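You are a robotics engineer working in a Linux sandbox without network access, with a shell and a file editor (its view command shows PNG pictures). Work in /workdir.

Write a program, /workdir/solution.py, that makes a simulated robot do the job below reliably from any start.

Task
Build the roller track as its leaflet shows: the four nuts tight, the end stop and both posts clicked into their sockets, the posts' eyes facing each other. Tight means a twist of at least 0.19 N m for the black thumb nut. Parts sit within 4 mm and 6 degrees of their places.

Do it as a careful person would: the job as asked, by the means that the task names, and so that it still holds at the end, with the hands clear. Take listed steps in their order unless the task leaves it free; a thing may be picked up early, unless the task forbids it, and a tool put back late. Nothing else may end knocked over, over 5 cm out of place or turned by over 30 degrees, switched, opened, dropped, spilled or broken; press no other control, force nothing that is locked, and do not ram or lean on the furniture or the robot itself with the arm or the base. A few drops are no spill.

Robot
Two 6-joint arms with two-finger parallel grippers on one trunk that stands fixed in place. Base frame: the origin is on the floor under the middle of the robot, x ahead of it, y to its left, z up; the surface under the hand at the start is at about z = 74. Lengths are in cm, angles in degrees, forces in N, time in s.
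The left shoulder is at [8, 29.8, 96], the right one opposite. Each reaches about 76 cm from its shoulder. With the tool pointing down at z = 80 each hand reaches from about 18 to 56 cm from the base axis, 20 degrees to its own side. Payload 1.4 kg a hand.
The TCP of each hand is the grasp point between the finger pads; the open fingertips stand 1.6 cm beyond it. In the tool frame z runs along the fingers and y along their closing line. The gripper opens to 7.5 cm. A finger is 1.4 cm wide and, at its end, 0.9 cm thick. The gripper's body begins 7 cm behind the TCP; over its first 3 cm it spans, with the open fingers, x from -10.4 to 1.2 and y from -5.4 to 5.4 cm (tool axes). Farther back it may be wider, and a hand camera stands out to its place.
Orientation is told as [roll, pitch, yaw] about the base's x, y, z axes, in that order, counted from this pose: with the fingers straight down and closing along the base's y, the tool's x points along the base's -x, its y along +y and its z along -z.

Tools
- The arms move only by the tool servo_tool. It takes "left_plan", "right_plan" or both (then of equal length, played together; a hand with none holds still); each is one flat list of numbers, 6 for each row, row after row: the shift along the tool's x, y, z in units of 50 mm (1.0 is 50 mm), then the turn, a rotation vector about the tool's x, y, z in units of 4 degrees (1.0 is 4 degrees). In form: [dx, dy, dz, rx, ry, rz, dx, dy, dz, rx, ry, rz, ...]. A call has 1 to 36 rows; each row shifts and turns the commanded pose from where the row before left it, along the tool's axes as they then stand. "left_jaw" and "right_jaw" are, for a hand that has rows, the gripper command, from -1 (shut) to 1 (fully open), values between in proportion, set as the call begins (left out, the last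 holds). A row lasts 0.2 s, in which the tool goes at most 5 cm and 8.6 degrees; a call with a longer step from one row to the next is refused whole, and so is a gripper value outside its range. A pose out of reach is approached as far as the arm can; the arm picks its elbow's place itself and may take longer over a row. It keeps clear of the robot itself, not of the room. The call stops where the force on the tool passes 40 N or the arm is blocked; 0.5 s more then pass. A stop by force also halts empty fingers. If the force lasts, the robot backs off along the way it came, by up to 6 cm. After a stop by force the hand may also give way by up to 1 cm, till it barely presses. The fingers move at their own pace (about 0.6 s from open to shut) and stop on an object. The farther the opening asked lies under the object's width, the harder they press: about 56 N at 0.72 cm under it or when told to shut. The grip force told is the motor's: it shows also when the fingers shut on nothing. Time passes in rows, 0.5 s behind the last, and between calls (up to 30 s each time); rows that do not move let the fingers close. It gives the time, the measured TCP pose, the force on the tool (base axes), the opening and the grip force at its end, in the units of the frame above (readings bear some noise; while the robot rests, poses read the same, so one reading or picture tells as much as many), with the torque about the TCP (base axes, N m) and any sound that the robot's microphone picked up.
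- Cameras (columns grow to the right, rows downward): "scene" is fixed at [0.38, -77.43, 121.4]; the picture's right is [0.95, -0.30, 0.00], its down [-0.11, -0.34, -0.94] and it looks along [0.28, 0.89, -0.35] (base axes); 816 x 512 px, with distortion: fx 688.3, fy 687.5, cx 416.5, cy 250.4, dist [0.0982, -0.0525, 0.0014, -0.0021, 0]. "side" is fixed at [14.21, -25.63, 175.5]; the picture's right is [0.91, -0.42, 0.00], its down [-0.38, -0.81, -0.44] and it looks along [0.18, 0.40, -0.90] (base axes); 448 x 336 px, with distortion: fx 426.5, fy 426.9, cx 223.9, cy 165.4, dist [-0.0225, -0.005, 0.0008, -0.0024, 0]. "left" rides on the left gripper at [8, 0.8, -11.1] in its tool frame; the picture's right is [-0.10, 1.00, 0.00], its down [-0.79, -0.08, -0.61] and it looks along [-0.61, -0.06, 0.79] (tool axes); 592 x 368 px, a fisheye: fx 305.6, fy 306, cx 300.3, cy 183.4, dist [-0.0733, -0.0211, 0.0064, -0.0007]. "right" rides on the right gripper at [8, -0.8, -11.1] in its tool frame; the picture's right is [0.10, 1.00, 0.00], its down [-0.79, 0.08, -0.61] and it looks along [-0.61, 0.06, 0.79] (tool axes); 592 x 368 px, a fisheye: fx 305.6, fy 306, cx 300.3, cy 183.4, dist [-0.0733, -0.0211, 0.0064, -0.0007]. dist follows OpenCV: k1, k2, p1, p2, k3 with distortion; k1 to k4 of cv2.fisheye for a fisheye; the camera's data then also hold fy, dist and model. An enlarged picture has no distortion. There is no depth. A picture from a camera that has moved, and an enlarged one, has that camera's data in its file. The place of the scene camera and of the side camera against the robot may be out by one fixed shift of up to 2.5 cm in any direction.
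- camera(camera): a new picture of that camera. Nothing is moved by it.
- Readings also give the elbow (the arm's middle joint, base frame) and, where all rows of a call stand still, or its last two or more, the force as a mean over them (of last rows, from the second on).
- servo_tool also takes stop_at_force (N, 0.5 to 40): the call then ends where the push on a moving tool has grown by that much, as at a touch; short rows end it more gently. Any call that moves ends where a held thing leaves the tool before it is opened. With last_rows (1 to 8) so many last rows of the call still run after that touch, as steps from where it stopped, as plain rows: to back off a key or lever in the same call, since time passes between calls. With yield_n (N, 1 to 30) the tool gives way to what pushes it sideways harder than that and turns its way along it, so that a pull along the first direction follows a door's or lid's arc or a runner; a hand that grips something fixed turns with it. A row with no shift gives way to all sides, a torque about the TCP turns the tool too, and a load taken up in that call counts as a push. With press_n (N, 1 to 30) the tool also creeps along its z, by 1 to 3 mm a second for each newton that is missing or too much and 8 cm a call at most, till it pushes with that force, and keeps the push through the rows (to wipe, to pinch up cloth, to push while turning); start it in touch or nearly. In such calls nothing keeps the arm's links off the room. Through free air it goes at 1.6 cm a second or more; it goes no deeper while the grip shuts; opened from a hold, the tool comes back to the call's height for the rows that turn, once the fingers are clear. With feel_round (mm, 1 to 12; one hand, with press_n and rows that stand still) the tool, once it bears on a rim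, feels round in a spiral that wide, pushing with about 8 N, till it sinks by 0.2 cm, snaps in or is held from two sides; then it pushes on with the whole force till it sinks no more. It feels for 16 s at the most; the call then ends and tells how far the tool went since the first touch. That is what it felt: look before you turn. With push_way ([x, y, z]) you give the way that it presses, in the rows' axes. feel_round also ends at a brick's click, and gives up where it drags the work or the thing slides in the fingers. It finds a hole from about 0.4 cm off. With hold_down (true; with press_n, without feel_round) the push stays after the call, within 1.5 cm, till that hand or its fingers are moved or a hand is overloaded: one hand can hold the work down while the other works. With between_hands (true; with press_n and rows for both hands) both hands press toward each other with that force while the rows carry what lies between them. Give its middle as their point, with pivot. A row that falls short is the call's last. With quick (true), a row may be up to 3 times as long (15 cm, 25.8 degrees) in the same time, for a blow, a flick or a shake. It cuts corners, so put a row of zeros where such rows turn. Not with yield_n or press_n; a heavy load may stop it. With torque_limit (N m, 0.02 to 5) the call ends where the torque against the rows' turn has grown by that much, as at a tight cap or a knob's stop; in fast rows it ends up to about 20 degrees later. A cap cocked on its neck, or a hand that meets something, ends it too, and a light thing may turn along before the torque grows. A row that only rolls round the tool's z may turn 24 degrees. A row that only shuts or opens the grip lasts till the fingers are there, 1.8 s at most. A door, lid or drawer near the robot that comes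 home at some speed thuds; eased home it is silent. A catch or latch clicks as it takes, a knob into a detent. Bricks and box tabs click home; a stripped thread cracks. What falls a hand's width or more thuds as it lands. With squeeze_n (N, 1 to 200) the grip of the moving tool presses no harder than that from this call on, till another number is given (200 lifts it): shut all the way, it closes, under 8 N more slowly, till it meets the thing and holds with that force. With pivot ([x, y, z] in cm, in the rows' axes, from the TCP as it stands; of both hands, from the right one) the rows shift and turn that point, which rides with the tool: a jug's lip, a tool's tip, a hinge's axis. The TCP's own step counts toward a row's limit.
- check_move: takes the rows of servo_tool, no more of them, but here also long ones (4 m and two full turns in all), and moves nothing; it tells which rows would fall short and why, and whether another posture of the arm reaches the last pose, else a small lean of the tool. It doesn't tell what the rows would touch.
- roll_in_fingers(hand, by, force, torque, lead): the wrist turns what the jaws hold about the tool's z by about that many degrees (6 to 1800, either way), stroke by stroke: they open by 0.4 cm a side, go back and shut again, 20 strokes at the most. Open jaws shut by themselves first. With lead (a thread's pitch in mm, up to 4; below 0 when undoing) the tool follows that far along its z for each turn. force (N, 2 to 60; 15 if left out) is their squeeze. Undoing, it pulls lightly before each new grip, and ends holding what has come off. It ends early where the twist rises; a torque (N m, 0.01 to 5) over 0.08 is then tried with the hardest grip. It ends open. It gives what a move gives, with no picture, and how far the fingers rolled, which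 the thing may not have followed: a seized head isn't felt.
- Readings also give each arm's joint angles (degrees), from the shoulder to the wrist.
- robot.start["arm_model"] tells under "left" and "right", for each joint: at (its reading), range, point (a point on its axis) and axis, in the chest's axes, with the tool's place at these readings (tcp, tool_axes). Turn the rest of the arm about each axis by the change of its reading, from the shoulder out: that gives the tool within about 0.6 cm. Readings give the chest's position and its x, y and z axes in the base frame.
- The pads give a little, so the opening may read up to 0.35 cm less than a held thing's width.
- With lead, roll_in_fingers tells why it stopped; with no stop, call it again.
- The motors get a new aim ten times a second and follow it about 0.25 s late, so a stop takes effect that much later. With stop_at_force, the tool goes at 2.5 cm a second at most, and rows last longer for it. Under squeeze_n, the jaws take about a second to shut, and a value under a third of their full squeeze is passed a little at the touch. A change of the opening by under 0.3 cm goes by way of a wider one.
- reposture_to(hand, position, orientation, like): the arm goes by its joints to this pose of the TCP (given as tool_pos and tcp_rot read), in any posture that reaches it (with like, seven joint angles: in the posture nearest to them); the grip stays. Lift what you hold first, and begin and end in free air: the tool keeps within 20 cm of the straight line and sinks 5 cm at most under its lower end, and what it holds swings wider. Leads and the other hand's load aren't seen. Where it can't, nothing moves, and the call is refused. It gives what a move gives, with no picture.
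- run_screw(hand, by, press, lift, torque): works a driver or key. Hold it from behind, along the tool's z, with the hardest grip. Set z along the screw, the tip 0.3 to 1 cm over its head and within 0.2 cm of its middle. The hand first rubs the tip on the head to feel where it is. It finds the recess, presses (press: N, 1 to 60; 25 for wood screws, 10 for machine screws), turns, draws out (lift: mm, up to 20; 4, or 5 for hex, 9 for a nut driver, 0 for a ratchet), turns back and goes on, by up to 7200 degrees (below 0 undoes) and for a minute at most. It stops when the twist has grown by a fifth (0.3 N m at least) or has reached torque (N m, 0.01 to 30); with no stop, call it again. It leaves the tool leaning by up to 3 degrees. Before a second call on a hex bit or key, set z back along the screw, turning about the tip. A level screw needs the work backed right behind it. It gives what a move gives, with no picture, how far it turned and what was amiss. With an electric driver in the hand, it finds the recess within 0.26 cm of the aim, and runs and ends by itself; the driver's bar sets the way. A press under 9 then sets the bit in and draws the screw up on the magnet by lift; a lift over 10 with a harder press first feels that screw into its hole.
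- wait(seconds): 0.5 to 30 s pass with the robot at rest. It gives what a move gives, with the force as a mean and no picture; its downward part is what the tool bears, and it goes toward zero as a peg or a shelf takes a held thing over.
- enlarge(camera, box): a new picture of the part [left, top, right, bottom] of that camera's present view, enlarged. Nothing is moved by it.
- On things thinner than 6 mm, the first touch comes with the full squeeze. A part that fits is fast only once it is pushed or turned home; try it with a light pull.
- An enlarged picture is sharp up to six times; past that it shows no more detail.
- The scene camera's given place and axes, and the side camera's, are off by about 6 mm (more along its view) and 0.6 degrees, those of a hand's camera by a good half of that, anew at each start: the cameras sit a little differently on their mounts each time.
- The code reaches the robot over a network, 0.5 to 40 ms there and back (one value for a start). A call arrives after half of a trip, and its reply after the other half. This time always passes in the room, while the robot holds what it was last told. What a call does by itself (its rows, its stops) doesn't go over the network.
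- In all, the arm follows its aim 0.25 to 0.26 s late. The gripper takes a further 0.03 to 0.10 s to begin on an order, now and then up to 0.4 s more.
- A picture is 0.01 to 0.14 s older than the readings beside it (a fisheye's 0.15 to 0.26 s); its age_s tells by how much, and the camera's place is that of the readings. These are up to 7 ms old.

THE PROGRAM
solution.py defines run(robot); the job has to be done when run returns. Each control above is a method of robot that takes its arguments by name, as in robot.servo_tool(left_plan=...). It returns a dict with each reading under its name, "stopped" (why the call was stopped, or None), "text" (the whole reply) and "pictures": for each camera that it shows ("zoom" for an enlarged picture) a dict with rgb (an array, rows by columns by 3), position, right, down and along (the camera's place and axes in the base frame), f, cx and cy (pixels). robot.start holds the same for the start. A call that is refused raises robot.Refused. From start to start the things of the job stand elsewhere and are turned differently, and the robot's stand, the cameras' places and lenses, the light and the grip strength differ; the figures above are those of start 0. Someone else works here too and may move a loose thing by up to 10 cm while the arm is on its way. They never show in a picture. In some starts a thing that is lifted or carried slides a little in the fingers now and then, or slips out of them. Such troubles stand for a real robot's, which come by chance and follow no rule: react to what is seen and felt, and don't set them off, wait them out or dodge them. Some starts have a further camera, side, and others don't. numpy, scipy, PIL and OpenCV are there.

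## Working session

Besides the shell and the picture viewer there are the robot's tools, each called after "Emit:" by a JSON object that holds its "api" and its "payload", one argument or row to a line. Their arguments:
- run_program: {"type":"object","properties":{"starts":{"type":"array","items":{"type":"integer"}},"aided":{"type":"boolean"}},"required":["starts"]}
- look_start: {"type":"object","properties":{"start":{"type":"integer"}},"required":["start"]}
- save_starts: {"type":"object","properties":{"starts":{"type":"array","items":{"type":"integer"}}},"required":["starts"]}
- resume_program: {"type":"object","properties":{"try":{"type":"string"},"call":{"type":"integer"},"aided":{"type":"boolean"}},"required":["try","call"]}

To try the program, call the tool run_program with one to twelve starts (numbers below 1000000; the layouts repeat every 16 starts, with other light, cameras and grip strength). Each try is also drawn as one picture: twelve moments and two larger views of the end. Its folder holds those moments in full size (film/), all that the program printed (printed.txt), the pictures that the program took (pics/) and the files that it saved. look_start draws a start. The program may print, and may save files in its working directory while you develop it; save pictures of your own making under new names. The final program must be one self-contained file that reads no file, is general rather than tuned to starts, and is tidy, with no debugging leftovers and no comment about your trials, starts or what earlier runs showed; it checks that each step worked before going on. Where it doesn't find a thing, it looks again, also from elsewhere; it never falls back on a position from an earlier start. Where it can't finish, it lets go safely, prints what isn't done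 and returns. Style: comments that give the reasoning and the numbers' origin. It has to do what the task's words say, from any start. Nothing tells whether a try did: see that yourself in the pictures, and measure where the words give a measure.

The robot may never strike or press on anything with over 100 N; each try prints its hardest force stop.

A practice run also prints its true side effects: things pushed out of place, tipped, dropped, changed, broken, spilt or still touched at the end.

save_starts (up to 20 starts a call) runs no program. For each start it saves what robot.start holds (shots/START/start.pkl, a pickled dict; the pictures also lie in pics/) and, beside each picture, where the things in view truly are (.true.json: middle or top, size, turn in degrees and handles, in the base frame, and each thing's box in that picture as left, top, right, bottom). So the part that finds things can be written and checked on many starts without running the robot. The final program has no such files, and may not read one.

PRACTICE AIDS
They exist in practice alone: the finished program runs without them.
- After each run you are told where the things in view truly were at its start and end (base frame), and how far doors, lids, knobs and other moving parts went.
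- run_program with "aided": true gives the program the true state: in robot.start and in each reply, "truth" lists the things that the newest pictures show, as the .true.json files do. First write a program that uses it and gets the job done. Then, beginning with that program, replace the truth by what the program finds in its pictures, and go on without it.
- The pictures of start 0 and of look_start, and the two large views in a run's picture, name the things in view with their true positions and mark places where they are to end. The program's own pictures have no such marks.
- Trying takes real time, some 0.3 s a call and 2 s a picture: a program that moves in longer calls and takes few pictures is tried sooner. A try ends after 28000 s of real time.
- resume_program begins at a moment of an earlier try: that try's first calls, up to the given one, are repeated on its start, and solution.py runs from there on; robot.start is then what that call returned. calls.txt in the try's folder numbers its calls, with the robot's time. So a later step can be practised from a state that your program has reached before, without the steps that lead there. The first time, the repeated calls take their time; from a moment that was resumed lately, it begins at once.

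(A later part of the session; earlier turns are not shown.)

```bash
cd /workdir; cat src/30_vision* src/35_search*
```

```text
# ------------------------------------------------------------------------------------------------------------- vision

HUES = {  # middle and half width of the hue, least saturation
    "red": (0, 17, 0.4), "blue": (218, 20, 0.4), "green": (143, 25, 0.35), "yellow": (50, 12, 0.5), "wood": (34, 13, 0.25)}
PAINT = {"roller": "green", "rail": "yellow", "stop": "red", "sender": "blue"}


class View:
    """An enlarged hand-camera picture. Its pose follows the arm's calibration, also a later one."""

    def __init__(self, arm, picture):
        self.arm, self.rgb = arm, picture["rgb"]
        self.width = max(arm.width, PARTS[arm.held.kind].width if arm.held else 0)  # the fingers give round a load
        self.read = joints(shift(*-arm.told_base) @ picture_pose(picture) @ inv(arm.told_mount)) + arm.lash
        self.f, self.centre = picture["f"], np.array([picture["cx"], picture["cy"]]) - 0.5
        self.size = np.array(self.rgb.shape[1::-1])
        lab = cv2.GaussianBlur(cv2.cvtColor(self.rgb.astype(np.float32) / 255, cv2.COLOR_RGB2Lab), (0, 0), 0.6)
        self.lab = (100 * lab).astype(np.int16)  # whole hundredths take half the memory
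        self.maps = {}

    @property
    def tool(self):
        return self.arm.forward(self.read + self.arm.offsets)

    @property
    def pose(self):
        return self.tool @ self.arm.mount

    def project(self, Q):
        return Q[..., :2] / np.maximum(Q[..., 2:], 1e-3) * self.f + self.centre

    def profiles(self, px, normal, reach):
        """Lab colours across the picture's edges, a pixel apart and averaged a little along them."""
        across = np.arange(-reach, reach + 1)[:, None] * normal[:, None]
        return sum(sample(self.lab, (px + k * normal[:, ::-1] * (1, -1))[:, None] + across) / 300 for k in (-1.7, 0, 1.7))

    def colour(self, name):
        """How well each pixel has the colour, from 0 to 255; "open" marks those that the gripper does not hide."""
        if "open" not in self.maps:
            self.sort_colours()
        if name == "busy" and name not in self.maps:
            reach = int(self.f / 25) | 1  # the width of a post's stem, seen from afar
            self.maps[name] = cv2.dilate(self.edges()[0], np.ones((reach, reach), np.uint8))
        return 255 - self.maps[name[4:]] if name.startswith("not ") else self.maps[name]

    def sort_colours(self):
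        free = np.full(self.rgb.shape[:2], 255, np.uint8)
        for solid, M in gripper(np.eye(4), self.width, SEEN_FINGERS):
            Q = apply(inv(self.arm.mount) @ M, solid.points)
            cv2.fillConvexPoly(free, cv2.convexHull(self.project(Q[Q[:, 2] > 1.5]).astype(np.int32)), 0)
        rgb = cv2.GaussianBlur(self.rgb, (0, 0), 0.8).astype(np.float32) + 4
        self.white = self.arm.white
        if self.white is None:
            # The table is grey, so in a wide view the commonest tint near grey is that of the light and the camera.
            some = rgb[::6, ::6][free[::6, ::6] > 0]
            tints, tint = np.log(some / some.mean(1, keepdims=True)), np.zeros(3)
            for width in (0.3, 0.2, 0.12, 0.08):
                grey = np.exp(-0.5 * (norm(tints - tint) / width) ** 2) * some.mean(1)
                tint = grey @ tints / (grey.sum() + 1e-6)
            self.white = np.exp(tint) * np.percentile(some.mean(1)[grey >= np.median(grey)], 80)
        hue, saturation, value = cv2.split(cv2.cvtColor((rgb / self.white).astype(np.float32), cv2.COLOR_RGB2HSV))
        maps = {key: ramp(abs((hue - middle + 180) % 360 - 180), half + 4, half - 4) * ramp(saturation, least - 0.1, least + 0.1)
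                for key, (middle, half, least) in HUES.items()}
        maps["dark"] = ramp(value, 0.8, 0.55) * ramp(saturation, 0.45, 0.3)
        maps["lighter"] = 1 - 0.6 * maps["dark"]  # asks little, as shadows and the bench's edge are dark too
        maps["black"] = ramp(value, 0.5, 0.3) * ramp(saturation, 0.6, 0.4)
        maps["pale"] = ramp(value, 0.3, 0.5) * ramp(saturation, 0.3, 0.18)
        self.maps.update({key: (255 * m).astype(np.uint8) for key, m in maps.items()}, open=free)

    def edges(self):
        """How clear an edge each pixel has, and across which direction, in steps of 1/256 of a half turn."""
        if "edges" not in self.maps:
            lab = cv2.GaussianBlur(self.lab.astype(np.float32) / 100, (0, 0), 0.7)
            dx, dy = (cv2.Sobel(lab, cv2.CV_32F, i, 1 - i) / 8 for i in (1, 0))
            xx, yy, xy = (dx * dx).sum(2), (dy * dy).sum(2), (dx * dy).sum(2)
            self.maps["edges"] = ((255 * (xx + yy) / (xx + yy + 1)).astype(np.uint8),
                                  (np.arctan2(2 * xy, xx - yy) * 128 / np.pi % 256).astype(np.uint8))
        return self.maps["edges"]


def sample(image, px):
    return cv2.remap(image, px.astype(np.float32), None, cv2.INTER_LINEAR, borderMode=cv2.BORDER_REPLICATE)


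def outline(view, thing, others, spacing):
    """Points on the edges that the view shows of a thing: their places, directions and, on its silhouette, ways out."""
    camera, M = view.pose, thing.pose
    N = inv(camera) @ M
    eye, E = inv(N)[:3, 3], thing.solid.edges
    front = np.einsum("ek,efk->fe", eye - E[:, 0], E[:, 2:]) > 0
    rim = front[0] ^ front[1]
    drawn = rim | thing.solid.sharp & front[0]
    E, rim = E[drawn], rim[drawn]
    ends = apply(N, E[:, :2])
    ends[..., 2] = np.maximum(ends[..., 2], 2)
    length = np.minimum(norm(view.project(ends[:, 0]) - view.project(ends[:, 1])), 3000)
    count = np.diff(np.r_[0, np.round(np.cumsum(length) / spacing)]).astype(int)
    e = np.repeat(np.arange(len(E)), count)
    t = (np.arange(len(e)) - np.repeat(np.cumsum(count) - count, count) + 0.5) / count[e]
    P = E[e, 0] + t[:, None] * (E[e, 1] - E[e, 0])
    Q = apply(N, P)
    px = view.project(Q)
    ok = (Q[:, 2] > 2) & (px > 3).all(1) & (px < view.size - 4).all(1)
    P, e = P[ok], e[ok]
    blockers = [(thing.solid, M, 0)] + [(s, W, 0.03) for s, W in gripper(view.tool, view.width, SEEN_FINGERS)]
    for other, W, margin in blockers + [(t.solid, t.pose, 0.04) for t in others if t is not thing]:
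        A, source = apply(inv(W) @ M, P + 0.02 * (E[e, 2] + E[e, 3])), apply(inv(W), camera[:3, 3])
        near = np.flatnonzero(norm(np.cross(unit(A - source), other.middle - source)) < other.radius + 0.2)
        if len(near):
            gone = near[other.hides(A[near], source, margin)]
            P, e = np.delete(P, gone, 0), np.delete(e, gone)
    R = M[:3, :3].T
    return apply(M, P), unit(E[e, 1] - E[e, 0]) @ R, (E[e, 2] + E[e, 3]) * rim[e, None] @ R


class Match:
    """The four strongest picture edges beside each point of some things' outlines, up to reach cm away."""

    def __init__(self, view, things, reach, others):
        self.view, self.from_base = view, inv(view.pose)
        outlines = [outline(view, thing, [*things, *others], 5 if reach < 0.3 else 9) for thing in things]
        self.P, along, out = map(np.vstack, zip(*outlines))
        if not len(self.P):
            return
        Q = apply(self.from_base, self.P)
        self.px = view.project(Q)
        self.normal = unit(view.project(apply(self.from_base, self.P + 0.01 * along)) - self.px)[:, ::-1] * (1, -1)
        self.scale = view.f / np.median(Q[:, 2])
        self.reach = np.clip(reach * self.scale, 2.5, 40)
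        r = int(np.ceil(self.reach))
        colours = view.profiles(self.px, self.normal, r + 2)
        slope = norm(colours[:, 2:] - colours[:, :-2]) / 2
        a, b, c = slope[:, :-2], slope[:, 1:-1], slope[:, 2:]
        peaks = np.where((b > a) & (b >= c), b, 0)
        best = np.argsort(-peaks, axis=1)[:, :4]
        fraction = np.clip((a - c) / np.minimum(2 * (a - 2 * b + c), -1e-6), -0.5, 0.5)
        self.offset = best - r + np.take_along_axis(fraction, best, 1)
        peaks = np.take_along_axis(peaks, best, 1)
        # One Lab unit a pixel is about what stands out from the grain.
        self.strength = peaks ** 2 / (peaks ** 2 + 1) * np.sqrt(peaks / (peaks[:, :1] + 1e-6))
        # An edge of a painted part counts little unless it has that colour on its inner side, or on both sides.
        side = np.sum((view.project(apply(self.from_base, self.P + 0.01 * out)) - self.px) * self.normal, 1)
        inner = (0.5 + np.sign(side.round(6)) / 2)[:, None]
        kinds = np.repeat([thing.kind for thing in things], [len(P) for P, _, _ in outlines])
        for kind in set(kinds) & set(PAINT):
            before, after = (sample(view.colour(PAINT[kind]), self.px[:, None] + (self.offset + k)[..., None] *
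                                    self.normal[:, None]) / 255 for k in (-3, 3))
            self.strength[kinds == kind] *= (0.3 + 0.7 * (inner * before + (1 - inner) * after))[kinds == kind]

    def weigh(self, move, sigma):
        Q = apply(self.from_base @ move, self.P)
        miss = self.offset - np.sum((self.view.project(Q) - self.px) * self.normal, 1)[:, None]
        return Q, miss, self.strength * np.exp(-0.5 * (miss / sigma) ** 2)

    def hits(self, move):
        """How well each point lies on an edge. Edges are rounded by some 0.03 cm, which close up is over a pixel."""
        return self.weigh(move, max(1, 0.035 * self.scale))[2].max(1)

    def equations(self, move, frame, sigma):
        """Normal equations for a further step in the given frame."""
        Q, miss, w = self.weigh(move, sigma)
        total = w.sum(1)
        miss = (w * miss).sum(1) / (total + 1e-9)
        w = total / (total + 0.15) / (2 * max(sigma, 1)) ** 2  # halved, as neighbouring points err together
        N = self.from_base @ frame
        g = np.c_[self.normal, -np.sum(self.normal * Q[:, :2], 1) / Q[:, 2]] * self.view.f / Q[:, 2:] @ N[:3, :3]
        J = np.c_[g, np.radians(np.cross(apply(inv(N), Q), g))]
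        return J.T @ (J * w[:, None]), J.T @ (w * miss)


class Fit:
    """Moves some things, as one, onto the edges in the views; pose is where the first of them comes to lie.

    doubt holds the standard errors of their places in cm and degrees, along and about the axes of frame (the first
    thing's upright frame if none is given), and x a first step. score is the share of the outline that ends on edges.
    """

    def __init__(self, things, views, doubt, reaches=(0.5, 0.2, 0.08), others=(), frame=None, x=np.zeros(6)):
        frame = level(things[0].pose) if frame is None else frame
        prior, others = np.diag(1 / np.square(doubt)), [thing for thing in others if thing not in things]
        for reach in reaches:
            begun = frame @ step(x)
            moved = [Thing(thing.kind, begun @ inv(frame) @ thing.pose) for thing in things]
            matches = [m for m in (Match(view, moved, reach, others) for view in views) if len(m.P)]
            for share in np.geomspace(0.5, 0.2, 6):
                F, H, g = frame @ step(x), prior.copy(), -prior @ x
                for m in matches:
                    h, b = m.equations(F @ inv(begun), F, max(share * m.reach, 0.8))
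                    H, g = H + h, g + b
                x = twist(step(x) @ step(1.3 * np.linalg.solve(H, g)))  # reweighting converges slowly, so overshoot
        self.move, self.x, self.information = frame @ step(x) @ inv(frame), x, H - prior
        self.pose = self.move @ things[0].pose
        hits = [m.hits(frame @ step(x) @ inv(begun)) for m in matches]
        self.count = sum(map(len, hits))
        self.score = sum(h.sum() for h in hits) / (self.count + 5)


def best_fit(things, view, doubt, starts, others, frame=None, reach=0.5):
    """Tries a fit from several first steps, since parallel edges and shadows offer false ones."""
    rough = [Fit(things, [view], doubt, (reach, 0.6 * reach), others, frame, np.asarray(x, float)) for x in starts]
    rough.sort(key=lambda fit: -fit.score)
    fits = [Fit(things, [view], doubt, (0.2, 0.08), others, frame, fit.x) for fit in rough[:2]]
    return max(fits, key=lambda fit: fit.score)


def finger_outline(view, mount):
    """Pixels on both fingers' silhouettes, with their outward normals."""
    counts = (16, 12, 6, 3, 0, 6, 10, 10)
    P, D = np.array([(a + (i + 0.5) / n * (b - a), unit(b - a))
                     for a, b, n in zip(FINGER_OUTLINE, FINGER_OUTLINE[1:], counts) for i in range(n)]).swapaxes(0, 1)
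    P = np.vstack([(P + (0, view.width / 2, 0)) * (1, s, 1) for s in SIGNS])
    D = np.vstack([D * (s, 1, s) for s in SIGNS])
    px = view.project(apply(inv(mount), P))
    return px, unit(view.project(apply(inv(mount), P + 0.01 * D)) - px)[:, ::-1] * (-1, 1)


def find_mount(arm, views):
    """The camera's pose in the tool frame, from pictures of the dark fingers at two openings."""
    shifts = box(range(-90, 91, 3), range(-90, 91, 3), [0])[:, :2]
    score = 0
    for view in views:
        slope = np.stack(np.gradient(cv2.GaussianBlur(view.lab[..., 0] / 100, (0, 0), 3))[::-1], -1)
        px, normal = finger_outline(view, arm.told_mount)
        at = np.clip(np.round(px + shifts[:, None]), 0, view.size - 1).astype(int)
        score += np.clip(np.sum(slope[at[..., 1], at[..., 0]] * normal, -1), 0, 3).mean(1)
    x = np.r_[-shifts[score.argmax()] / views[0].f * 13, 0, 0, 0, 0]  # the fingers are some 13 cm from the camera
    doubt = np.repeat([0.4, 0.25], 3)  # how differently the cameras sit on their mounts
    for reach in (20, 10, 5, 3):
        seen = []
        for view in views:
            px, normal = finger_outline(view, arm.told_mount @ step(x))
            light = view.profiles(px, normal, reach + 2)[..., 0]
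            slope = (light[:, 2:] - light[:, :-2]) / 2
            k = slope[:, 1:-1].argmax(1)
            a, b, c = (slope[np.arange(len(k)), k + i] for i in range(3))
            offset = k - reach + np.clip((a - c) / np.minimum(2 * (a - 2 * b + c), -1e-6), -0.5, 0.5)
            ok = (b > 2) & (px > 5).all(1) & (px < view.size - 6).all(1)
            seen.append((view, ok, normal, px + offset[:, None] * normal))
        result = least_squares(lambda x: np.concatenate(
            [np.sum((finger_outline(view, arm.told_mount @ step(x))[0] - px) * normal, 1)[ok]
             for view, ok, normal, px in seen] + [x / doubt]), x, loss="soft_l1", max_nfev=12)
        x = result.x
    # The outline has 252 points in the two pictures; a true fit has most of them within a pixel.
    return arm.told_mount @ step(x) if np.sum(abs(result.fun) < 1) > 130 else None


# ------------------------------------------------------------------------------------------------------------- search

def column(*heights):
    return box([0], [0], heights)


# For each kind: the turn after which it looks the same, the grid step of a search, and points that have a colour seen
# from any side ("not" for those beside it that must not have it). The first group lies about the upright axis.
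LOOKS = {
    "bed": (360, 1.0, [("dark", box((-2, 2), (-2, 2), [1])), ("dark", box((-7, -3.5, 3.5, 7), (-6, 0, 6), [1])),
                       ("red", box((9.5, 12.1), pair(1.3), [1.7])), ("blue", box(pair(1.3), (-7.5, -4.9), [1.7]))]),
    "full tray": (180, 0.7, [("green", column(2)), ("green", box(np.arange(-2, 3) * PITCH, (-2.3, 0, 2.3), [2])),
                             ("wood", box((-8.5, -5.4, -1.8, 1.8, 5.4, 8.5), pair(3.6), [2.2]))]),
    "full rack": (180, 0.7, [("wood", column(0.75)), ("wood", box((-8.5, -4, 0, 4, 8.5), (-3.5, 0, 3.5), [0.75])),
                             ("not wood", np.vstack([box(pair(12), (-3, 0, 3), [0]), box((-6, 0, 6), pair(7), [0])]))]),
    "leaflet": (80, 0.7, [("green", on_leaflet([4.7], (-0.5, 0, 0.5))), ("yellow", on_leaflet((3.1, 6.3), (-3, 0, 3))),
                          ("not dark", on_leaflet((1.6, 10.5, 20), (8, 19, 22, 33)))]),
    "rail": (180, 0.5, [("yellow", column(0.6)), ("yellow", box((-11.4, -8, -4, 4, 8, 11.4), pair(0.4), [0.6])),
                        ("not yellow", box(pair(13.2), [0], [0.3])), ("not yellow", box((-8, 0, 8), pair(1.9), [0.6]))]),
    "roller": (180, 0.5, [("green", column(0)), ("green", box(pair(0.5), (-2.5, 0, 2.5), [0])),
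                          ("not green", box([0], pair(4), [0]))]),
    "nut": (0, 0.4, [("dark", drum([(0.6, 0.9)], 6)), ("lighter", drum([(2.1, 0.8)], 10))]),
    "stop": (180, 0.5, [("red", column(0.6, 2, 4, 6.3)), ("red", box([0], pair(1.7), (2, 4, 6.3)))]),
    "sender": (90, 0.5, [("blue", column(0.6, 2, 3.5, 5, 6.6, 7.8))]),
    "reflector": (90, 0.4, [("busy", column(0.6, 3, 5, 7.5)), ("pale", column(0.6, 2, 3.5, 5, 6.6, 7.8))]),
}


def lookup(view, Q):
    """Rows and columns of points in the camera's frame, and which of them the picture shows."""
    px = view.project(Q) + 0.5
    x, y = np.moveaxis(np.clip(px, 0, view.size - 1).astype(np.int32), -1, 0)
    return (y, x), (Q[..., 2] > 2) & (px > 0).all(-1) & (px < view.size).all(-1) & (view.colour("open")[y, x] > 0)


def placed(N, P):
    """The points P under each of the poses N."""
    return np.einsum("kij,nj->kni", N[:, :3, :3], P, optimize=True) + N[:, None, :3, 3]


def colour_score(groups, poses, views, spread=0.0, unseen=0.2):
    """For each pose, how well the marks have their colours, forgiving spread cm; a hidden group scores unseen."""
    score = 1.0
    for name, P in groups:
        total, count = 0.0, 0.0
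        for view in views:
            Q = placed(inv(view.pose) @ poses, P)
            at, seen = lookup(view, Q)
            if seen.any():
                size = 2 * int(spread * view.f / np.median(Q[seen, 2])) + 1
                image = cv2.dilate(view.colour(name), np.ones((size, size), np.uint8))
                total, count = total + (image[at] / 255 * seen).mean(1), count + seen.mean(1)
        score = score * (total + 0.1 * unseen) / (count + 0.1)
    return score * np.ones(len(poses))


def edge_score(solid, poses, views, spread):
    """For each pose, how much better the pictures' edges agree with the solid's than with edges across them."""
    lengths = norm(solid.edges[:, 1] - solid.edges[:, 0]) * solid.sharp
    at = np.linspace(0, lengths.sum(), 122)[1:-1]
    e = np.searchsorted(np.cumsum(lengths), at)
    a, b, m, n = solid.edges[e].swapaxes(0, 1)
    P = b + unit(a - b) * (np.cumsum(lengths)[e] - at)[:, None]
    total, count = 0.0, 20.0
    for view in views:
        N = inv(view.pose) @ poses
        Q = placed(N, P)
        (y, x), seen = lookup(view, Q)
        if seen.any():
            rays = -np.einsum("kij,ki->kj", N[:, :3, :3], N[:, :3, 3])[:, None] - P
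            seen &= np.maximum(np.sum(rays * m, -1), np.sum(rays * n, -1)) > 0
            along = view.project(placed(N, P + 0.05 * unit(b - a))) - view.project(Q)
            k = np.round(np.arctan2(along[..., 0], -along[..., 1]) * 8 / np.pi).astype(int) % 8
            size = 2 * int(spread * view.f / np.median(Q[..., 2]).clip(8) + 0.5) + 1
            clear, across = view.edges()
            maps = np.array([cv2.dilate(clear * (across - np.uint8((32 * i - 25) % 256) < 51), np.ones((size, size), np.uint8))
                             for i in range(8)])
            total = total + ((maps[k, y, x] / 255 - maps[(k + 4) % 8, y, x] / 510) * seen).sum(1)
            count = count + seen.sum(1)
    return total / count * np.ones(len(poses))


def candidates(kind, views, allowed, count, rest=np.eye(4), spread=0.0):
    """The likeliest poses of a thing that rests on the table where the function allowed says so, best first."""
    period, grid, groups = LOOKS[kind]
    solid = SOLIDS[kind]
    cells = box(np.arange(18, 85, grid), np.arange(-50, 60, grid), [TABLE])  # what the arms reach, and the leaflet
    cells = cells[allowed(cells)]
    poses = np.tile(rest, (len(cells), 1, 1))
    poses[:, :3, 3] += cells
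    score = colour_score(groups[:1], poses, views, spread)
    cells = cells[np.argsort(-score)[:min(np.sum(score > 0.3), 6000)]]
    if not len(cells):
        return []
    span = norm(apply(rest, solid.corners)[:, :2]).max()
    turns = np.linspace(0, period, int(np.radians(period) * span / grid / 1.2) + 1, endpoint=False)
    best, scores = np.zeros((0, 4, 4)), np.zeros(0)
    for angle in turns:
        poses = np.tile(Rz(angle) @ rest, (len(cells), 1, 1))
        poses[:, :3, 3] += cells
        best, scores = np.r_[best, poses], np.r_[scores, colour_score(groups, poses, views, spread)]
        keep = np.argsort(-scores)[:400 if kind in PAINT or span > 5 else 6000]  # small grey things are told by edges
        best, scores = best[keep], scores[keep]
    scores *= np.concatenate([edge_score(solid, best[i:i + 1000], views, 0.55 * grid + spread)
                              for i in range(0, len(best), 1000)]).clip(0.01)
    found = []
    while len(found) < count and scores.max() > 0:
        found.append(best[scores.argmax()])
        scores[norm(best[:, :3, 3] - found[-1][:3, 3]) < min(span, 2.0) + 0.2] = 0
    return found


def shown(view, solid, M):
    """The share of a solid that lies in the picture and clear of the gripper."""
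    return lookup(view, apply(inv(view.pose) @ M, solid.points))[1].mean()


def vouch(kind, views, guess, others):
    """Fits a candidate in each view that shows it, as the views disagree by millimetres. Gives a score and a pose."""
    solid, fits, hits = SOLIDS[kind], [], []
    for view in views:
        if shown(view, solid, guess) > 0.4:
            fits.append(Fit([Thing(kind, guess)], [view], (0.4, 0.4, 0.05, 0.2, 0.2, 15), (0.6, 0.3, 0.12), others))
            colour = colour_score(LOOKS[kind][2], fits[-1].pose[None], [view], unseen=1)[0]
            hits.append(fits[-1].score * fits[-1].count * min(1.25 * colour, 1))
    return (sum(hits) / (sum(f.count for f in fits) + 10), fits[np.argmax(hits)].pose) if fits else (0.0, guess)


def eye_forward(post, views, others):
    """The post's pose with its eye along y: of its four quarter turns, that with most of the eye's colour in place."""
    marks = apply(shift(0, 1.18, 7.32) @ Rx(90), drum([(0.2, 0), (0.45, 0)], 8))
    marks = np.vstack([marks, apply(shift(0, 0.98, 7.32) @ Rx(90), drum([(0.7, 0)], 16))])
    colour, poses, votes = "red" if post.kind == "reflector" else "black", [post.pose @ Rz(90 * k) for k in range(4)], []
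    for M in poses:
        votes.append(0.0)
        for view in views:
            if shown(view, post.solid, M) > 0.4:
                W = Fit([Thing(post.kind, M)], [view], (0.3, 0.3, 0.05, 0.2, 0.2, 4), (0.4, 0.15), others).pose
                Q = apply(inv(view.pose) @ W, marks)
                at, seen = lookup(view, Q)
                seen &= ~post.solid.hides(marks, apply(inv(W), view.pose[:3, 3]))
                votes[-1] += np.sum((view.colour(colour)[at] / 255 - 0.3) * seen * view.f / Q[:, 2])
    LOG("eye", post.kind, np.array(votes).round())
    return poses[np.argmax(votes)]
```

```bash
cd /workdir; cat src/40_arm* src/50_survey*
```

```text
# --------------------------------------------------------------------------------------------------------------- arms
# Link lengths and ranges are those of robot.start["arm_model"], with all joints counted from the upright upper arm
# and the hanging hand: swing, shoulder, elbow, wrist pitch, wrist roll, hand turn. The elbow is kept 9 degrees short of
# its stop, because a nearly straight arm falls centimetres short of where it is read to be.

LOWEST, HIGHEST = np.array([-148, -88, -57, -178, -88, -118]), np.array([148, 118, 85, -2, 88, 118])
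UPPER_ARM, FOREARM, WRIST = 26.4, (24.5, 0, 6), 7.4
DOWN = Ry(180)
HAND = shift(-4.4, 0, -16.63) @ DOWN
# How far a joint's aim must lead before friction lets it go: some three quarters of what slow to-and-fro moves show,
# since too much lead makes corrections overshoot.
SLACK = np.array([0.03, 0.15, 0.06, 0.35, 0.35, 0.42])
LASH = np.array([0.13, 0.04, 0.02, 0.04, 0.07, 0.05])  # how far pictures show each link to trail its motor's reading


def hand_pose(x, y, z, yaw=0.0, pitch=0.0):
    """Fingers down, the camera behind them as seen along yaw; a negative pitch leans the fingertips forward."""
    return shift(x, y, z) @ Rz(yaw) @ Ry(pitch) @ DOWN


def picture_pose(picture):
    u, _, v = np.linalg.svd(np.c_[picture["right"], picture["down"], picture["along"]])
    M = shift(*picture["position"])
    M[:3, :3] = u @ v
    return M


def chain(q):
    """The tool's pose from the foot of the arm."""
    return (Rz(q[0]) @ shift(2) @ Ry(q[1]) @ shift(z=UPPER_ARM) @ Ry(q[2]) @ shift(*FOREARM)
            @ Ry(q[3]) @ shift(z=-WRIST) @ Rx(q[4]) @ Rz(q[5]) @ HAND)


def joints(M):
    """The inverse of chain, elbow up. Beyond reach the elbow comes out past its stop."""
    E = M @ inv(HAND)
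    p = E[:3, 3]
    swing = np.degrees(np.arctan2(p[1], p[0]))
    R = Rz(-swing) @ E
    pitch = np.arctan2(R[0, 2], R[2, 2])
    roll, spin = np.arcsin(np.clip(-R[1, 2], -1, 1)), np.arctan2(R[1, 0], R[1, 1])
    out, up = np.hypot(p[0], p[1]) - 2 + WRIST * np.sin(pitch), p[2] + WRIST * np.cos(pitch)
    a, b = UPPER_ARM, norm(FOREARM)
    cosine = (out ** 2 + up ** 2 - a * a - b * b) / (2 * a * b)
    bend = np.arccos(max(cosine, -1)) if cosine < 1 else 1 - cosine
    shoulder = np.arctan2(out, up) - np.arctan2(b * np.sin(bend), a + b * np.cos(bend))
    elbow = bend - np.arctan2(FOREARM[0], FOREARM[2])
    return np.r_[swing, np.degrees([shoulder, elbow, pitch - shoulder - elbow, roll, spin])]


class Arm:
    """One arm in true coordinates: offsets turn the motors' readings into the joints' real angles.

    told is the tool's pose as it is read, counted from the told place of the arm's foot; base is the foot's true place.
    """

    def __init__(self, robot, side):
        self.robot, self.side = robot, side
        self.told_base = np.array(robot.start["chest position"]) + (6, 30 if side == "left" else -30, 0)
        self.base, self.offsets, self.errors = self.told_base, np.zeros(6), np.zeros(9)
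        picture = robot.start["pictures"].get(side) or robot.camera(camera=side)["pictures"][side]
        self.lens = {key: picture[key] for key in ("f", "fy", "cx", "cy", "dist")}
        self.frame = picture["rgb"].shape[1::-1]
        self.read, self.lash, self.white, self.heard = None, np.zeros(6), None, ""
        self.note(robot.start)
        self.restart()
        self.first = self.q
        self.told_mount = inv(shift(*self.told_base) @ self.told) @ picture_pose(picture)
        self.mount = self.told_mount
        self.held = None

    def correct(self, errors):
        """Takes six joint offsets and a small shift. In its first posture the tool's place is read about right."""
        self.goal = self.goal + errors[:6] - self.offsets
        self.errors, self.offsets = errors, errors[:6]
        self.base = self.told_base + (chain(self.first) - chain(self.first + self.offsets))[:3, 3] + errors[6:]

    def forward(self, q):
        return shift(*self.base) @ chain(q)

    def inverse(self, M):
        return joints(shift(*-self.base) @ M)

    def margin(self, M):
        """Degrees to the nearest joint stop, of the readings or of an elbow that reaches M from the told foot."""
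        read = self.inverse(M) - self.offsets
        least = np.minimum(read - LOWEST, HIGHEST - read).min()
        return least if least < 0 or read[2] > 0 else min(least, joints(shift(*-self.told_base) @ M)[2] - LOWEST[2])

    def note(self, reply):
        self.told = shift(*(reply[self.side + "_tool_pos"] - self.told_base))
        self.told[:3, :3] = Rotation.from_euler("xyz", reply[self.side + "_tcp_rot"], degrees=True).as_matrix()
        self.told = self.told @ DOWN
        before, self.read = self.read, joints(self.told)
        if before is not None:
            self.lash = np.clip(self.lash + before - self.read, -LASH, LASH)
        self.width, self.force = reply[self.side + "_width"], np.array(reply[self.side + "_ft_force"])
        self.torque = np.array(reply[self.side + "_torque"])
        self.reply, self.heard = reply, self.heard + str(reply.get("heard", ""))

    @property
    def q(self):
        return self.read + self.lash + self.offsets

    @property
    def pose(self):
        return self.forward(self.q)

    def restart(self):
        """After a stop the robot takes up its aim from where the arm stands."""
        self.aim, self.goal, self.slack, self.bias = self.told, self.q, -self.lash, np.zeros(6)

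    def rebase(self):
        """Takes the aim anew from the readings after a move through free air, when each joint trails by its slack.

        Rows are steps from the robot's aim, so a degree of error in it grows to half a cm within 30 cm.
        """
        self.goal, self.bias = self.q, np.zeros(6)
        self.aim = chain(self.goal - self.offsets + self.slack)

    def play(self, path, rest=3, width=None, **options):
        """Runs through joint angles, one row each, and tells whether it got to the end."""
        rows = []
        for q in path:
            self.slack = np.clip(self.slack + 6 * (q - self.goal), -SLACK - LASH, SLACK + LASH)
            self.goal = q
            aim = chain(q - self.offsets + self.slack + self.bias)
            x = twist(inv(self.aim) @ aim)
            parts = int(max(norm(x[:3]) / 4.8, norm(x[3:]) / 8.3)) + 1  # a row takes 5 cm and 8.6 degrees at most
            for M in [self.aim @ step(x * (i + 1) / parts) for i in range(parts)]:
                rows.append(twist(inv(self.aim) @ M) / (5, 5, 5, 4, 4, 4))
                self.aim = M
        rows += [np.zeros(6)] * rest
        if width is not None:
            options[self.side + "_jaw"] = float(np.clip(width / 3.75 - 1, -1, 1))
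        for i in range(0, len(rows), 36):
            self.note(self.robot.servo_tool(**{self.side + "_plan": np.ravel(rows[i:i + 36]).tolist()}, **options))
            if self.reply["stopped"] or "as far as the arm can" in self.reply["text"]:
                self.restart()
                if self.held and "left the tool" in self.reply["text"]:
                    raise Astray("the %s slipped out of the fingers" % self.held.kind)
                return False
        return True

    def line(self, A, B, pace=1.0):
        """Joint angles along a straight line, in steps of pace cm or three times as many degrees."""
        x = twist(inv(A) @ B)
        n = int(max(norm(x[:3]), norm(x[3:]) / 3) / pace) + 1
        return [self.inverse(A @ step(x * (i + 1) / n)) for i in range(n)]

    def slide(self, M, pace=1.0, **options):
        if self.margin(M) < -12:
            raise Trouble("a move is out of reach")
        return self.play(self.line(self.forward(self.goal), M, pace), **options)

    def jaws(self, width, rest=4, **options):
        self.play([], rest, width, **options)

    def bodies(self, M, width):
        return gripper(M, width, SOLID_FINGERS) + [(CAMERA, M)]

    def raised(self, q, floor):
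        """The posture near q in which hand and load are above floor(points); at long reach it draws in and leans."""
        for _ in range(12):
            M = self.forward(q)
            P = [apply(W, solid.corners) for solid, W in self.bodies(M, 6)]
            P = np.vstack(P + ([apply(M @ self.held.local, self.held.solid.bounds)] if self.held else []))
            lack = np.max(floor(P) - P[:, 2])
            if lack < 0.05:
                break
            M = shift(z=min(lack, 3)) @ M
            inward = shift(*apply(Rz(q[0]), (-0.3, 0, 0)))
            for _ in range(20):
                if self.inverse(M)[2] > min(q[2], LOWEST[2] + 10):
                    break
                M = inward @ M
            q = self.inverse(M)
            q[3] = min(q[3], HIGHEST[3] + self.offsets[3] - 3)
        return q

    def travel(self, M, floor, rest=4, **options):
        """Goes up, across above floor, and down to M."""
        start, end = self.goal, self.inverse(M)
        if self.margin(M) < -12:
            raise Trouble("a place is out of reach")
        a, b = self.raised(start, floor), self.raised(end, floor)
        way = [start] + self.line(self.forward(start), self.forward(a), 2)
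        way += [self.raised(a + (b - a) * t, floor) for t in np.linspace(0, 1, 13)[1:]]
        way = np.array(way + self.line(self.forward(b), M, 2))
        moves = np.array([twist(inv(self.forward(p)) @ self.forward(q)) for p, q in zip(way, way[1:])])
        rows = np.r_[0, np.cumsum(np.maximum(norm(moves[:, :3]) / 3.5, norm(moves[:, 3:]) / 7.5) + 1e-6)]
        n = int(rows[-1]) + 3  # easing in and out takes a row at each end
        speed = np.minimum(np.minimum(np.arange(n) + 1, n - np.arange(n)), 3)
        at = np.cumsum(speed) / speed.sum() * rows[-1]
        self.bias = np.zeros(6)
        if not self.play(np.array([np.interp(at, rows, joint) for joint in way.T]).T, rest, **options):
            raise Trouble("the arm was stopped on its way: %s" % (self.reply["stopped"] or "out of reach"))
        LOG("   miss", self.goal - self.q)
        self.rebase()

    def back_off(self, distance=4.0):
        """Draws the hand back along its fingers."""
        self.slide(self.pose @ shift(z=-distance), 1.5)
        self.rebase()

    def nudge(self, M, point, sharp, above=0.0, **options):
        """One step from where the arm is read to be, to bring a point of the tool frame above its place under M.

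        Friction makes small moves of the wrist uncertain. So wrist joints that are within sharp degrees are aimed at
        the middle of the band in which it holds them, and the stiff first three joints make up for them.
        """
        now, q, place = self.q, self.inverse(M), apply(M, point) + (0, 0, above)
        q[3:] = np.where(abs(q - now)[3:] < sharp, now[3:], q[3:])
        for _ in range(2):
            here = apply(self.forward(q), point)
            J = np.array([apply(self.forward(q + 0.1 * e), point) - here for e in np.eye(6)[:3]]).T / 0.1
            q[:3] += np.linalg.solve(J.T @ J + 1e-4 * np.eye(3), J.T @ (place - here))
        miss = self.goal - now
        crept = (self.slack == 0) & (abs(miss) > 0.12)  # so its aim has wandered to the edge of the band
        self.bias = np.clip(self.bias + miss + crept * np.sign(miss) * SLACK, -1.5, 1.5)
        self.goal, self.slack = now, np.zeros(6)
        return self.play([q], **options)

    def settle(self, M, point, within, sharp, above=0.0, tries=4):
        for _ in range(tries):
            off = apply(self.pose, point) - apply(M, point) - (0, 0, above)
            if norm(off) < within and abs(self.inverse(M) - self.q)[3:].max() < 1.5 * sharp:
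                break
            self.nudge(M, point, sharp, above)

    def zoom(self, u, v, half):
        """An undistorted picture of the square about the direction (u, v, 1) of the hand camera."""
        lens = self.lens
        ends = np.array([[[u - half, v], [u + half, v]]], float)
        K = np.array([[lens["f"], 0, lens["cx"]], [0, lens["fy"], lens["cy"]], [0, 0, 1]], float)
        x, y = cv2.fisheye.distortPoints(ends, K, np.array(lens["dist"][:4], float))[0].T
        middle = np.clip(y.mean(), 6, self.frame[1] - 6)  # a flat box is filled out to a square, even past the frame
        frame = [max(x[0], 0), middle - 5, min(x[1], self.frame[0]), middle + 5]
        return View(self, self.robot.enlarge(camera=self.side, box=[int(round(b)) for b in frame])["pictures"]["zoom"])

    def look(self, points, spare=1.0):
        """A picture of these points, and of spare cm round them."""
        P = apply(inv(self.pose @ self.mount), points)
        depth = np.maximum(P[:, 2:], 4)
        low, high = ((P[:, :2] - spare) / depth).min(0), ((P[:, :2] + spare) / depth).max(0)
        low, high = np.clip(low, (-1, -1.4), (0.6, 0)), np.clip(high, (-0.6, -1), (1, 0.35))  # the palm hides v > 0.35
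        middle = np.maximum((low + high) / 2, (-1, -0.64))
        return self.zoom(*middle, np.clip(np.r_[middle - low, high - middle].max(), 0.14, 0.85))


# -------------------------------------------------------------------------------------------------------- calibration

LANDMARKS = ("bed", "full tray", "full rack")
LOOSE = {"rail": 2, "stop": 1, "sender": 1, "nut": 4, "reflector": 1}
POSTS = ("reflector", "sender")
STANDING = ("stop",) + POSTS


def sight(kind, view, guess=None):
    """Where a big thing stands before the camera: (kind, view, pose in the camera's frame, covariance), or None."""
    guesses = [guess] if guess is not None else candidates(kind, [view], lambda P: P[:, 0] < 72, 2, spread=0.5)
    fits = [Fit([Thing(kind, M)], [view], (2, 2, 2, 4, 4, 4), (1.5, 1, 0.6, 0.3, 0.15, 0.08)) for M in guesses]
    fit = max(fits, key=lambda f: f.score, default=None)
    if fit is None or fit.score < 0.58 or fit.count < 200:
        return None
    # Besides the fit's own error, play and flex put the hand some 0.08 cm and 0.15 degrees off in each posture.
    tool = inv(fit.pose) @ view.tool
    J = np.array([twist(tool @ step(e) @ inv(tool)) for e in np.diag(np.repeat([0.08, 0.15], 3))]).T
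    return kind, view, inv(view.pose) @ fit.pose, 4 * np.linalg.inv(fit.information + 1e-3 * np.eye(6)) + J @ J.T


def calibrate(arms, sightings):
    """Sets each arm's joint offsets so that the landmarks stand level and still. Returns their poses."""
    kinds = sorted({kind for kind, _, _, _ in sightings})
    roots = [np.linalg.cholesky(np.linalg.inv(cover)).T for _, _, _, cover in sightings]
    begun = {kind: view.pose @ N for kind, view, N, _ in sightings}
    doubt = np.array([0.3, 0.6, 0.9, 4, 1.5, 3.5, 0.15, 0.15, 0.2])  # the wrist has most of the error that the task tells of

    def unpack(x):
        arms[0].correct(x[:9].copy())
        arms[1].correct(x[9:18].copy())
        return {kind: shift(a, b, TABLE) @ Rz(c) for kind, (a, b, c) in zip(kinds, x[18:].reshape(-1, 3))}

    def errors(x):
        places = unpack(x)
        out = [x[:18] / np.tile(doubt, 2)]
        for (kind, view, N, _), root in zip(sightings, roots):
            D = inv(view.pose @ N) @ places[kind]
            out.append(root @ twist(D @ Rz(180) if D[0, 0] < 0 and LOOKS[kind][0] == 180 else D))
        return np.concatenate(out)

    x = np.concatenate([arm.errors for arm in arms] + [[*begun[kind][:2, 3], heading(begun[kind])] for kind in kinds])
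    result = least_squares(errors, least_squares(errors, x, max_nfev=4).x, loss="cauchy", f_scale=3, max_nfev=8)
    places = unpack(result.x)
    LOG("calib", *[a.errors for a in arms], "res", norm(result.fun[18:].reshape(-1, 6)).round(1))
    return places


# -------------------------------------------------------------------------------------------------------------- scene

class Scene:
    """The two arms and what is known of the table."""

    def __init__(self, robot):
        self.arms = [Arm(robot, side) for side in ("left", "right")]
        self.things, self.views, self.sightings, self.places = [], [], [], {}
        self.bed = self.leaflet = self.front = self.clutter = None

    def others(self, *left_out):
        return [thing for thing in self.things if thing not in left_out]

    def floor(self, P):
        """The height to travel at: 3 cm over the posts, the tallest parts, and as far from the leaflet."""
        height = np.where(P[:, 0] < 19, 15.5, 12.4)  # the stand's slab ends at x = 16.4, 13.5 cm over the table
        if self.leaflet:
            x, y, _ = apply(inv(self.leaflet.pose), P).T
            height = np.maximum(height, np.minimum((x + 5.5) * np.sqrt(3), 30) * (abs(y - 13.7) < 25))
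        return TABLE + height

    def park(self, arm):
        side = np.sign(arm.base[1])
        M = hand_pose(24, 43.5 * side, 98, 35 * side)  # drawn in and to its own side, out of the other arm's way
        if norm(arm.pose[:3, 3] - M[:3, 3]) > 4:
            arm.travel(M, self.floor)

    def go(self, arm, M, **options):
        self.park(self.arms[arm is self.arms[0]])
        arm.travel(M, self.floor, **options)

    def overlook(self, arm, place, yaw=0.0, height=22.0):
        """Takes the camera as nearly over a place as the arm allows, seen along yaw from the arm's foot."""
        swing = np.degrees(np.arctan2(*(place - arm.base)[1::-1]))
        for back in range(40):
            M = shift(place[0], place[1], TABLE + height) @ Rz(swing) @ shift(-back) @ Ry(-min(back, 16)) @ Rz(yaw)
            M = M @ shift(3) @ DOWN
            if arm.margin(M) > 8:
                return self.go(arm, M, width=7.5)
        raise Trouble("no arm's posture looks at a place")

    def note_landmarks(self, view):
        self.views.append(view)
        for kind in LANDMARKS:
            guess = self.places.get(kind)
            if guess is None or shown(view, SOLIDS[kind], guess) > 0.4:
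                seen = guess is not None and sight(kind, view, guess) or sight(kind, view)
                self.sightings += [seen] if seen else []
        if self.sightings and self.sightings[-1][1] is view:
            self.places = calibrate(self.arms, self.sightings)

    def check_camera(self, arm):
        """Finds how the camera sits, from the fingers; if the background hides their edges it waits for another."""
        if arm.mount is arm.told_mount:
            views = []
            for width in (1.0, 6.0):
                arm.jaws(width)
                views.append(arm.zoom(0, 0.05, 0.4))
            mount = find_mount(arm, views)
            arm.mount = arm.mount if mount is None else mount

    def survey(self):
        """Each hand looks over its half of the table, and from two sides at a landmark to tell its joints apart."""
        for arm in self.arms:
            side = np.sign(arm.base[1])
            for x, y, pitch in ((37, 10, -5), (45, 12, -18), (49, 34, -18), (37, 34, -5)):
                self.go(arm, hand_pose(x, y * side, 98, 0, pitch), width=7.5)
                view = arm.zoom(0, -0.52, 0.85)
                self.check_camera(arm)
                self.note_landmarks(view)
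            arm.white = np.median([view.white for view in self.views[-4:]], 0)
            if self.places:
                near = min(self.places.values(), key=lambda M: norm(M[:3, 3] - arm.base - (25, 0, 0)))[:3, 3]
                for yaw in (-75, 75):
                    self.overlook(arm, near, yaw)
                    self.note_landmarks(arm.look(near + box(pair(12), pair(12), (0, 4)), 0))
        for arm, y in itertools.product(self.arms, (22, 0, 48)):
            if len(self.places) < len(LANDMARKS):
                self.overlook(arm, np.array([45, y * np.sign(arm.base[1]), TABLE]))
                self.note_landmarks(arm.zoom(0, -0.52, 0.85))
        if len(self.places) < len(LANDMARKS):
            raise Trouble("not found: " + ", ".join(kind for kind in LANDMARKS if kind not in self.places))
        self.bed, tray, rack = (Thing(kind.split()[-1], self.places[kind]) for kind in LANDMARKS)
        self.things = [self.bed, tray, rack, Thing("stand", np.eye(4))] + [Thing("plate", M, rack) for M in IN_RACK]
        self.things += [Thing("roller", M, tray) for M in IN_TRAY]
        fits = [Fit([Thing("leaflet", M)], self.views, (1, 1, 0.3, 0.3, 2, 3), (1.5, 1, 0.5, 0.25), self.things)
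                for M in candidates("leaflet", self.views, lambda P: P[:, 0] > 45, 3, Rz(-40), 0.4)]
        best = max(fits, key=lambda fit: fit.score, default=None)
        if best and best.score > 0.35:
            self.leaflet = Thing("leaflet", level(best.pose))
            self.things.append(self.leaflet)
        LOG("leaflet", [round(f.score, 2) for f in fits])
        for kind, count in LOOSE.items():
            self.gather(kind, count)
        self.map_clutter()
        # The bench's front edge is not seen, but the kit stands behind it, and the leaflet is within 5 degrees of square.
        self.front = self.leaflet.pose if self.leaflet else np.eye(4)
        self.front = self.front @ shift(3 + min(apply(inv(self.front), thing.bounds)[:, 0].min()
                                                for thing in self.things if thing.kind != "stand"))
        self.views, self.sightings = [], []

    def vacant(self, P, others, gap=0.5):
        """Which places on the table are before the leaflet and clear of the other things."""
        free = np.full(len(P), True)
        if self.leaflet:
            x, y, _ = apply(inv(self.leaflet.pose), P).T
            free = (x < -2) & (x > -55) & (abs(y - 13.7) < 45)  # the bench is 50 cm deep there, the kit's share 70 wide
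        for thing in others:
            near = np.flatnonzero(free & (norm(P - thing.middle) < thing.solid.radius + gap + 1))
            if len(near):
                free[near] = thing.solid.gap(apply(inv(thing.pose), P[near] + (0, 0, 0.3))) > gap
        return free

    def gather(self, kind, count):
        """Adds the things of a kind. A doubtful one is looked at from close by; if none is left, from more places."""
        more = [(x, y, yaw) for yaw in (0, 60) for x, y in itertools.product((52, 30), (-8, 18, -30, 42))]
        rejected = []
        while count:
            ranked = sorted((vouch(kind, self.views, M, self.things) for M in candidates(
                kind, self.views, lambda P: self.vacant(P, self.things + rejected), count + 5, spread=0.15)),
                key=lambda found: -found[0])
            LOG(kind, [(round(float(s), 2), M[:2, 3].round()) for s, M in ranked[:count + 2]])
            for score, M in ranked:
                if count and score > 0.2 and self.vacant(M[None, :3, 3], self.things)[0]:
                    if score < 0.4 or kind in POSTS:
                        score, M = self.look_closer(kind, M)
                    thing = Thing(kind, M)
                    if kind in POSTS and score >= 0.4:
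                        thing.local = eye_forward(thing, self.views, self.things)
                    (self.things if score >= 0.4 else rejected).append(thing)
                    count -= score >= 0.4
            if count and not more:
                raise Trouble("not found: " + kind)
            for _ in range(2 if count else 0):
                x, y, yaw = more.pop(0)
                self.views.append(self.close_view(np.array([[x, y, TABLE]]), yaw, 15))

    def seek(self, thing):
        """Finds a loose thing anew, first within the 10 cm that someone may have moved it."""
        self.things.remove(thing)
        self.views = [self.close_view(thing.bounds, yaw, 12) for yaw in (0, 60)]
        self.gather(thing.kind, 1)
        self.views = []

    def look_closer(self, kind, guess):
        """Scores a candidate afresh in a close view, in which it may lie a centimetre from where it was expected."""
        self.views.append(self.close_view(Thing(kind, guess).bounds))
        poses = [guess] + candidates(kind, self.views[-1:], lambda P: norm(P - guess[:3, 3]) < 2.5, 1)
        turns = (0, 90, 180, 270) if kind in POSTS else (0,)
        found = [vouch(kind, self.views[-1:], M @ Rz(a), self.things) for M in poses for a in turns]
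        LOG("  close", np.array([s for s, _ in found]))
        return max(found, key=first)

    def close_view(self, points, yaw=0.0, spare=3.0):
        arm = min(self.arms, key=lambda a: norm(points.mean(0) - a.base))
        self.overlook(arm, points.mean(0), yaw, 17)
        return arm.look(points, spare)

    def map_clutter(self):
        """Points over the table that no view shows against bare table, and that no known thing explains."""
        P = box(np.arange(14, 80, 0.5), np.arange(-48, 56, 0.5), [TABLE + 1.5])
        for view in self.views:
            at, seen = lookup(view, apply(inv(view.pose), P))
            P = P[~seen | (view.colour("pale")[at] < 128)]
        self.clutter = P[self.vacant(P - (0, 0, 1.5), [t for t in self.things if t is not self.leaflet], 1.0)]
```

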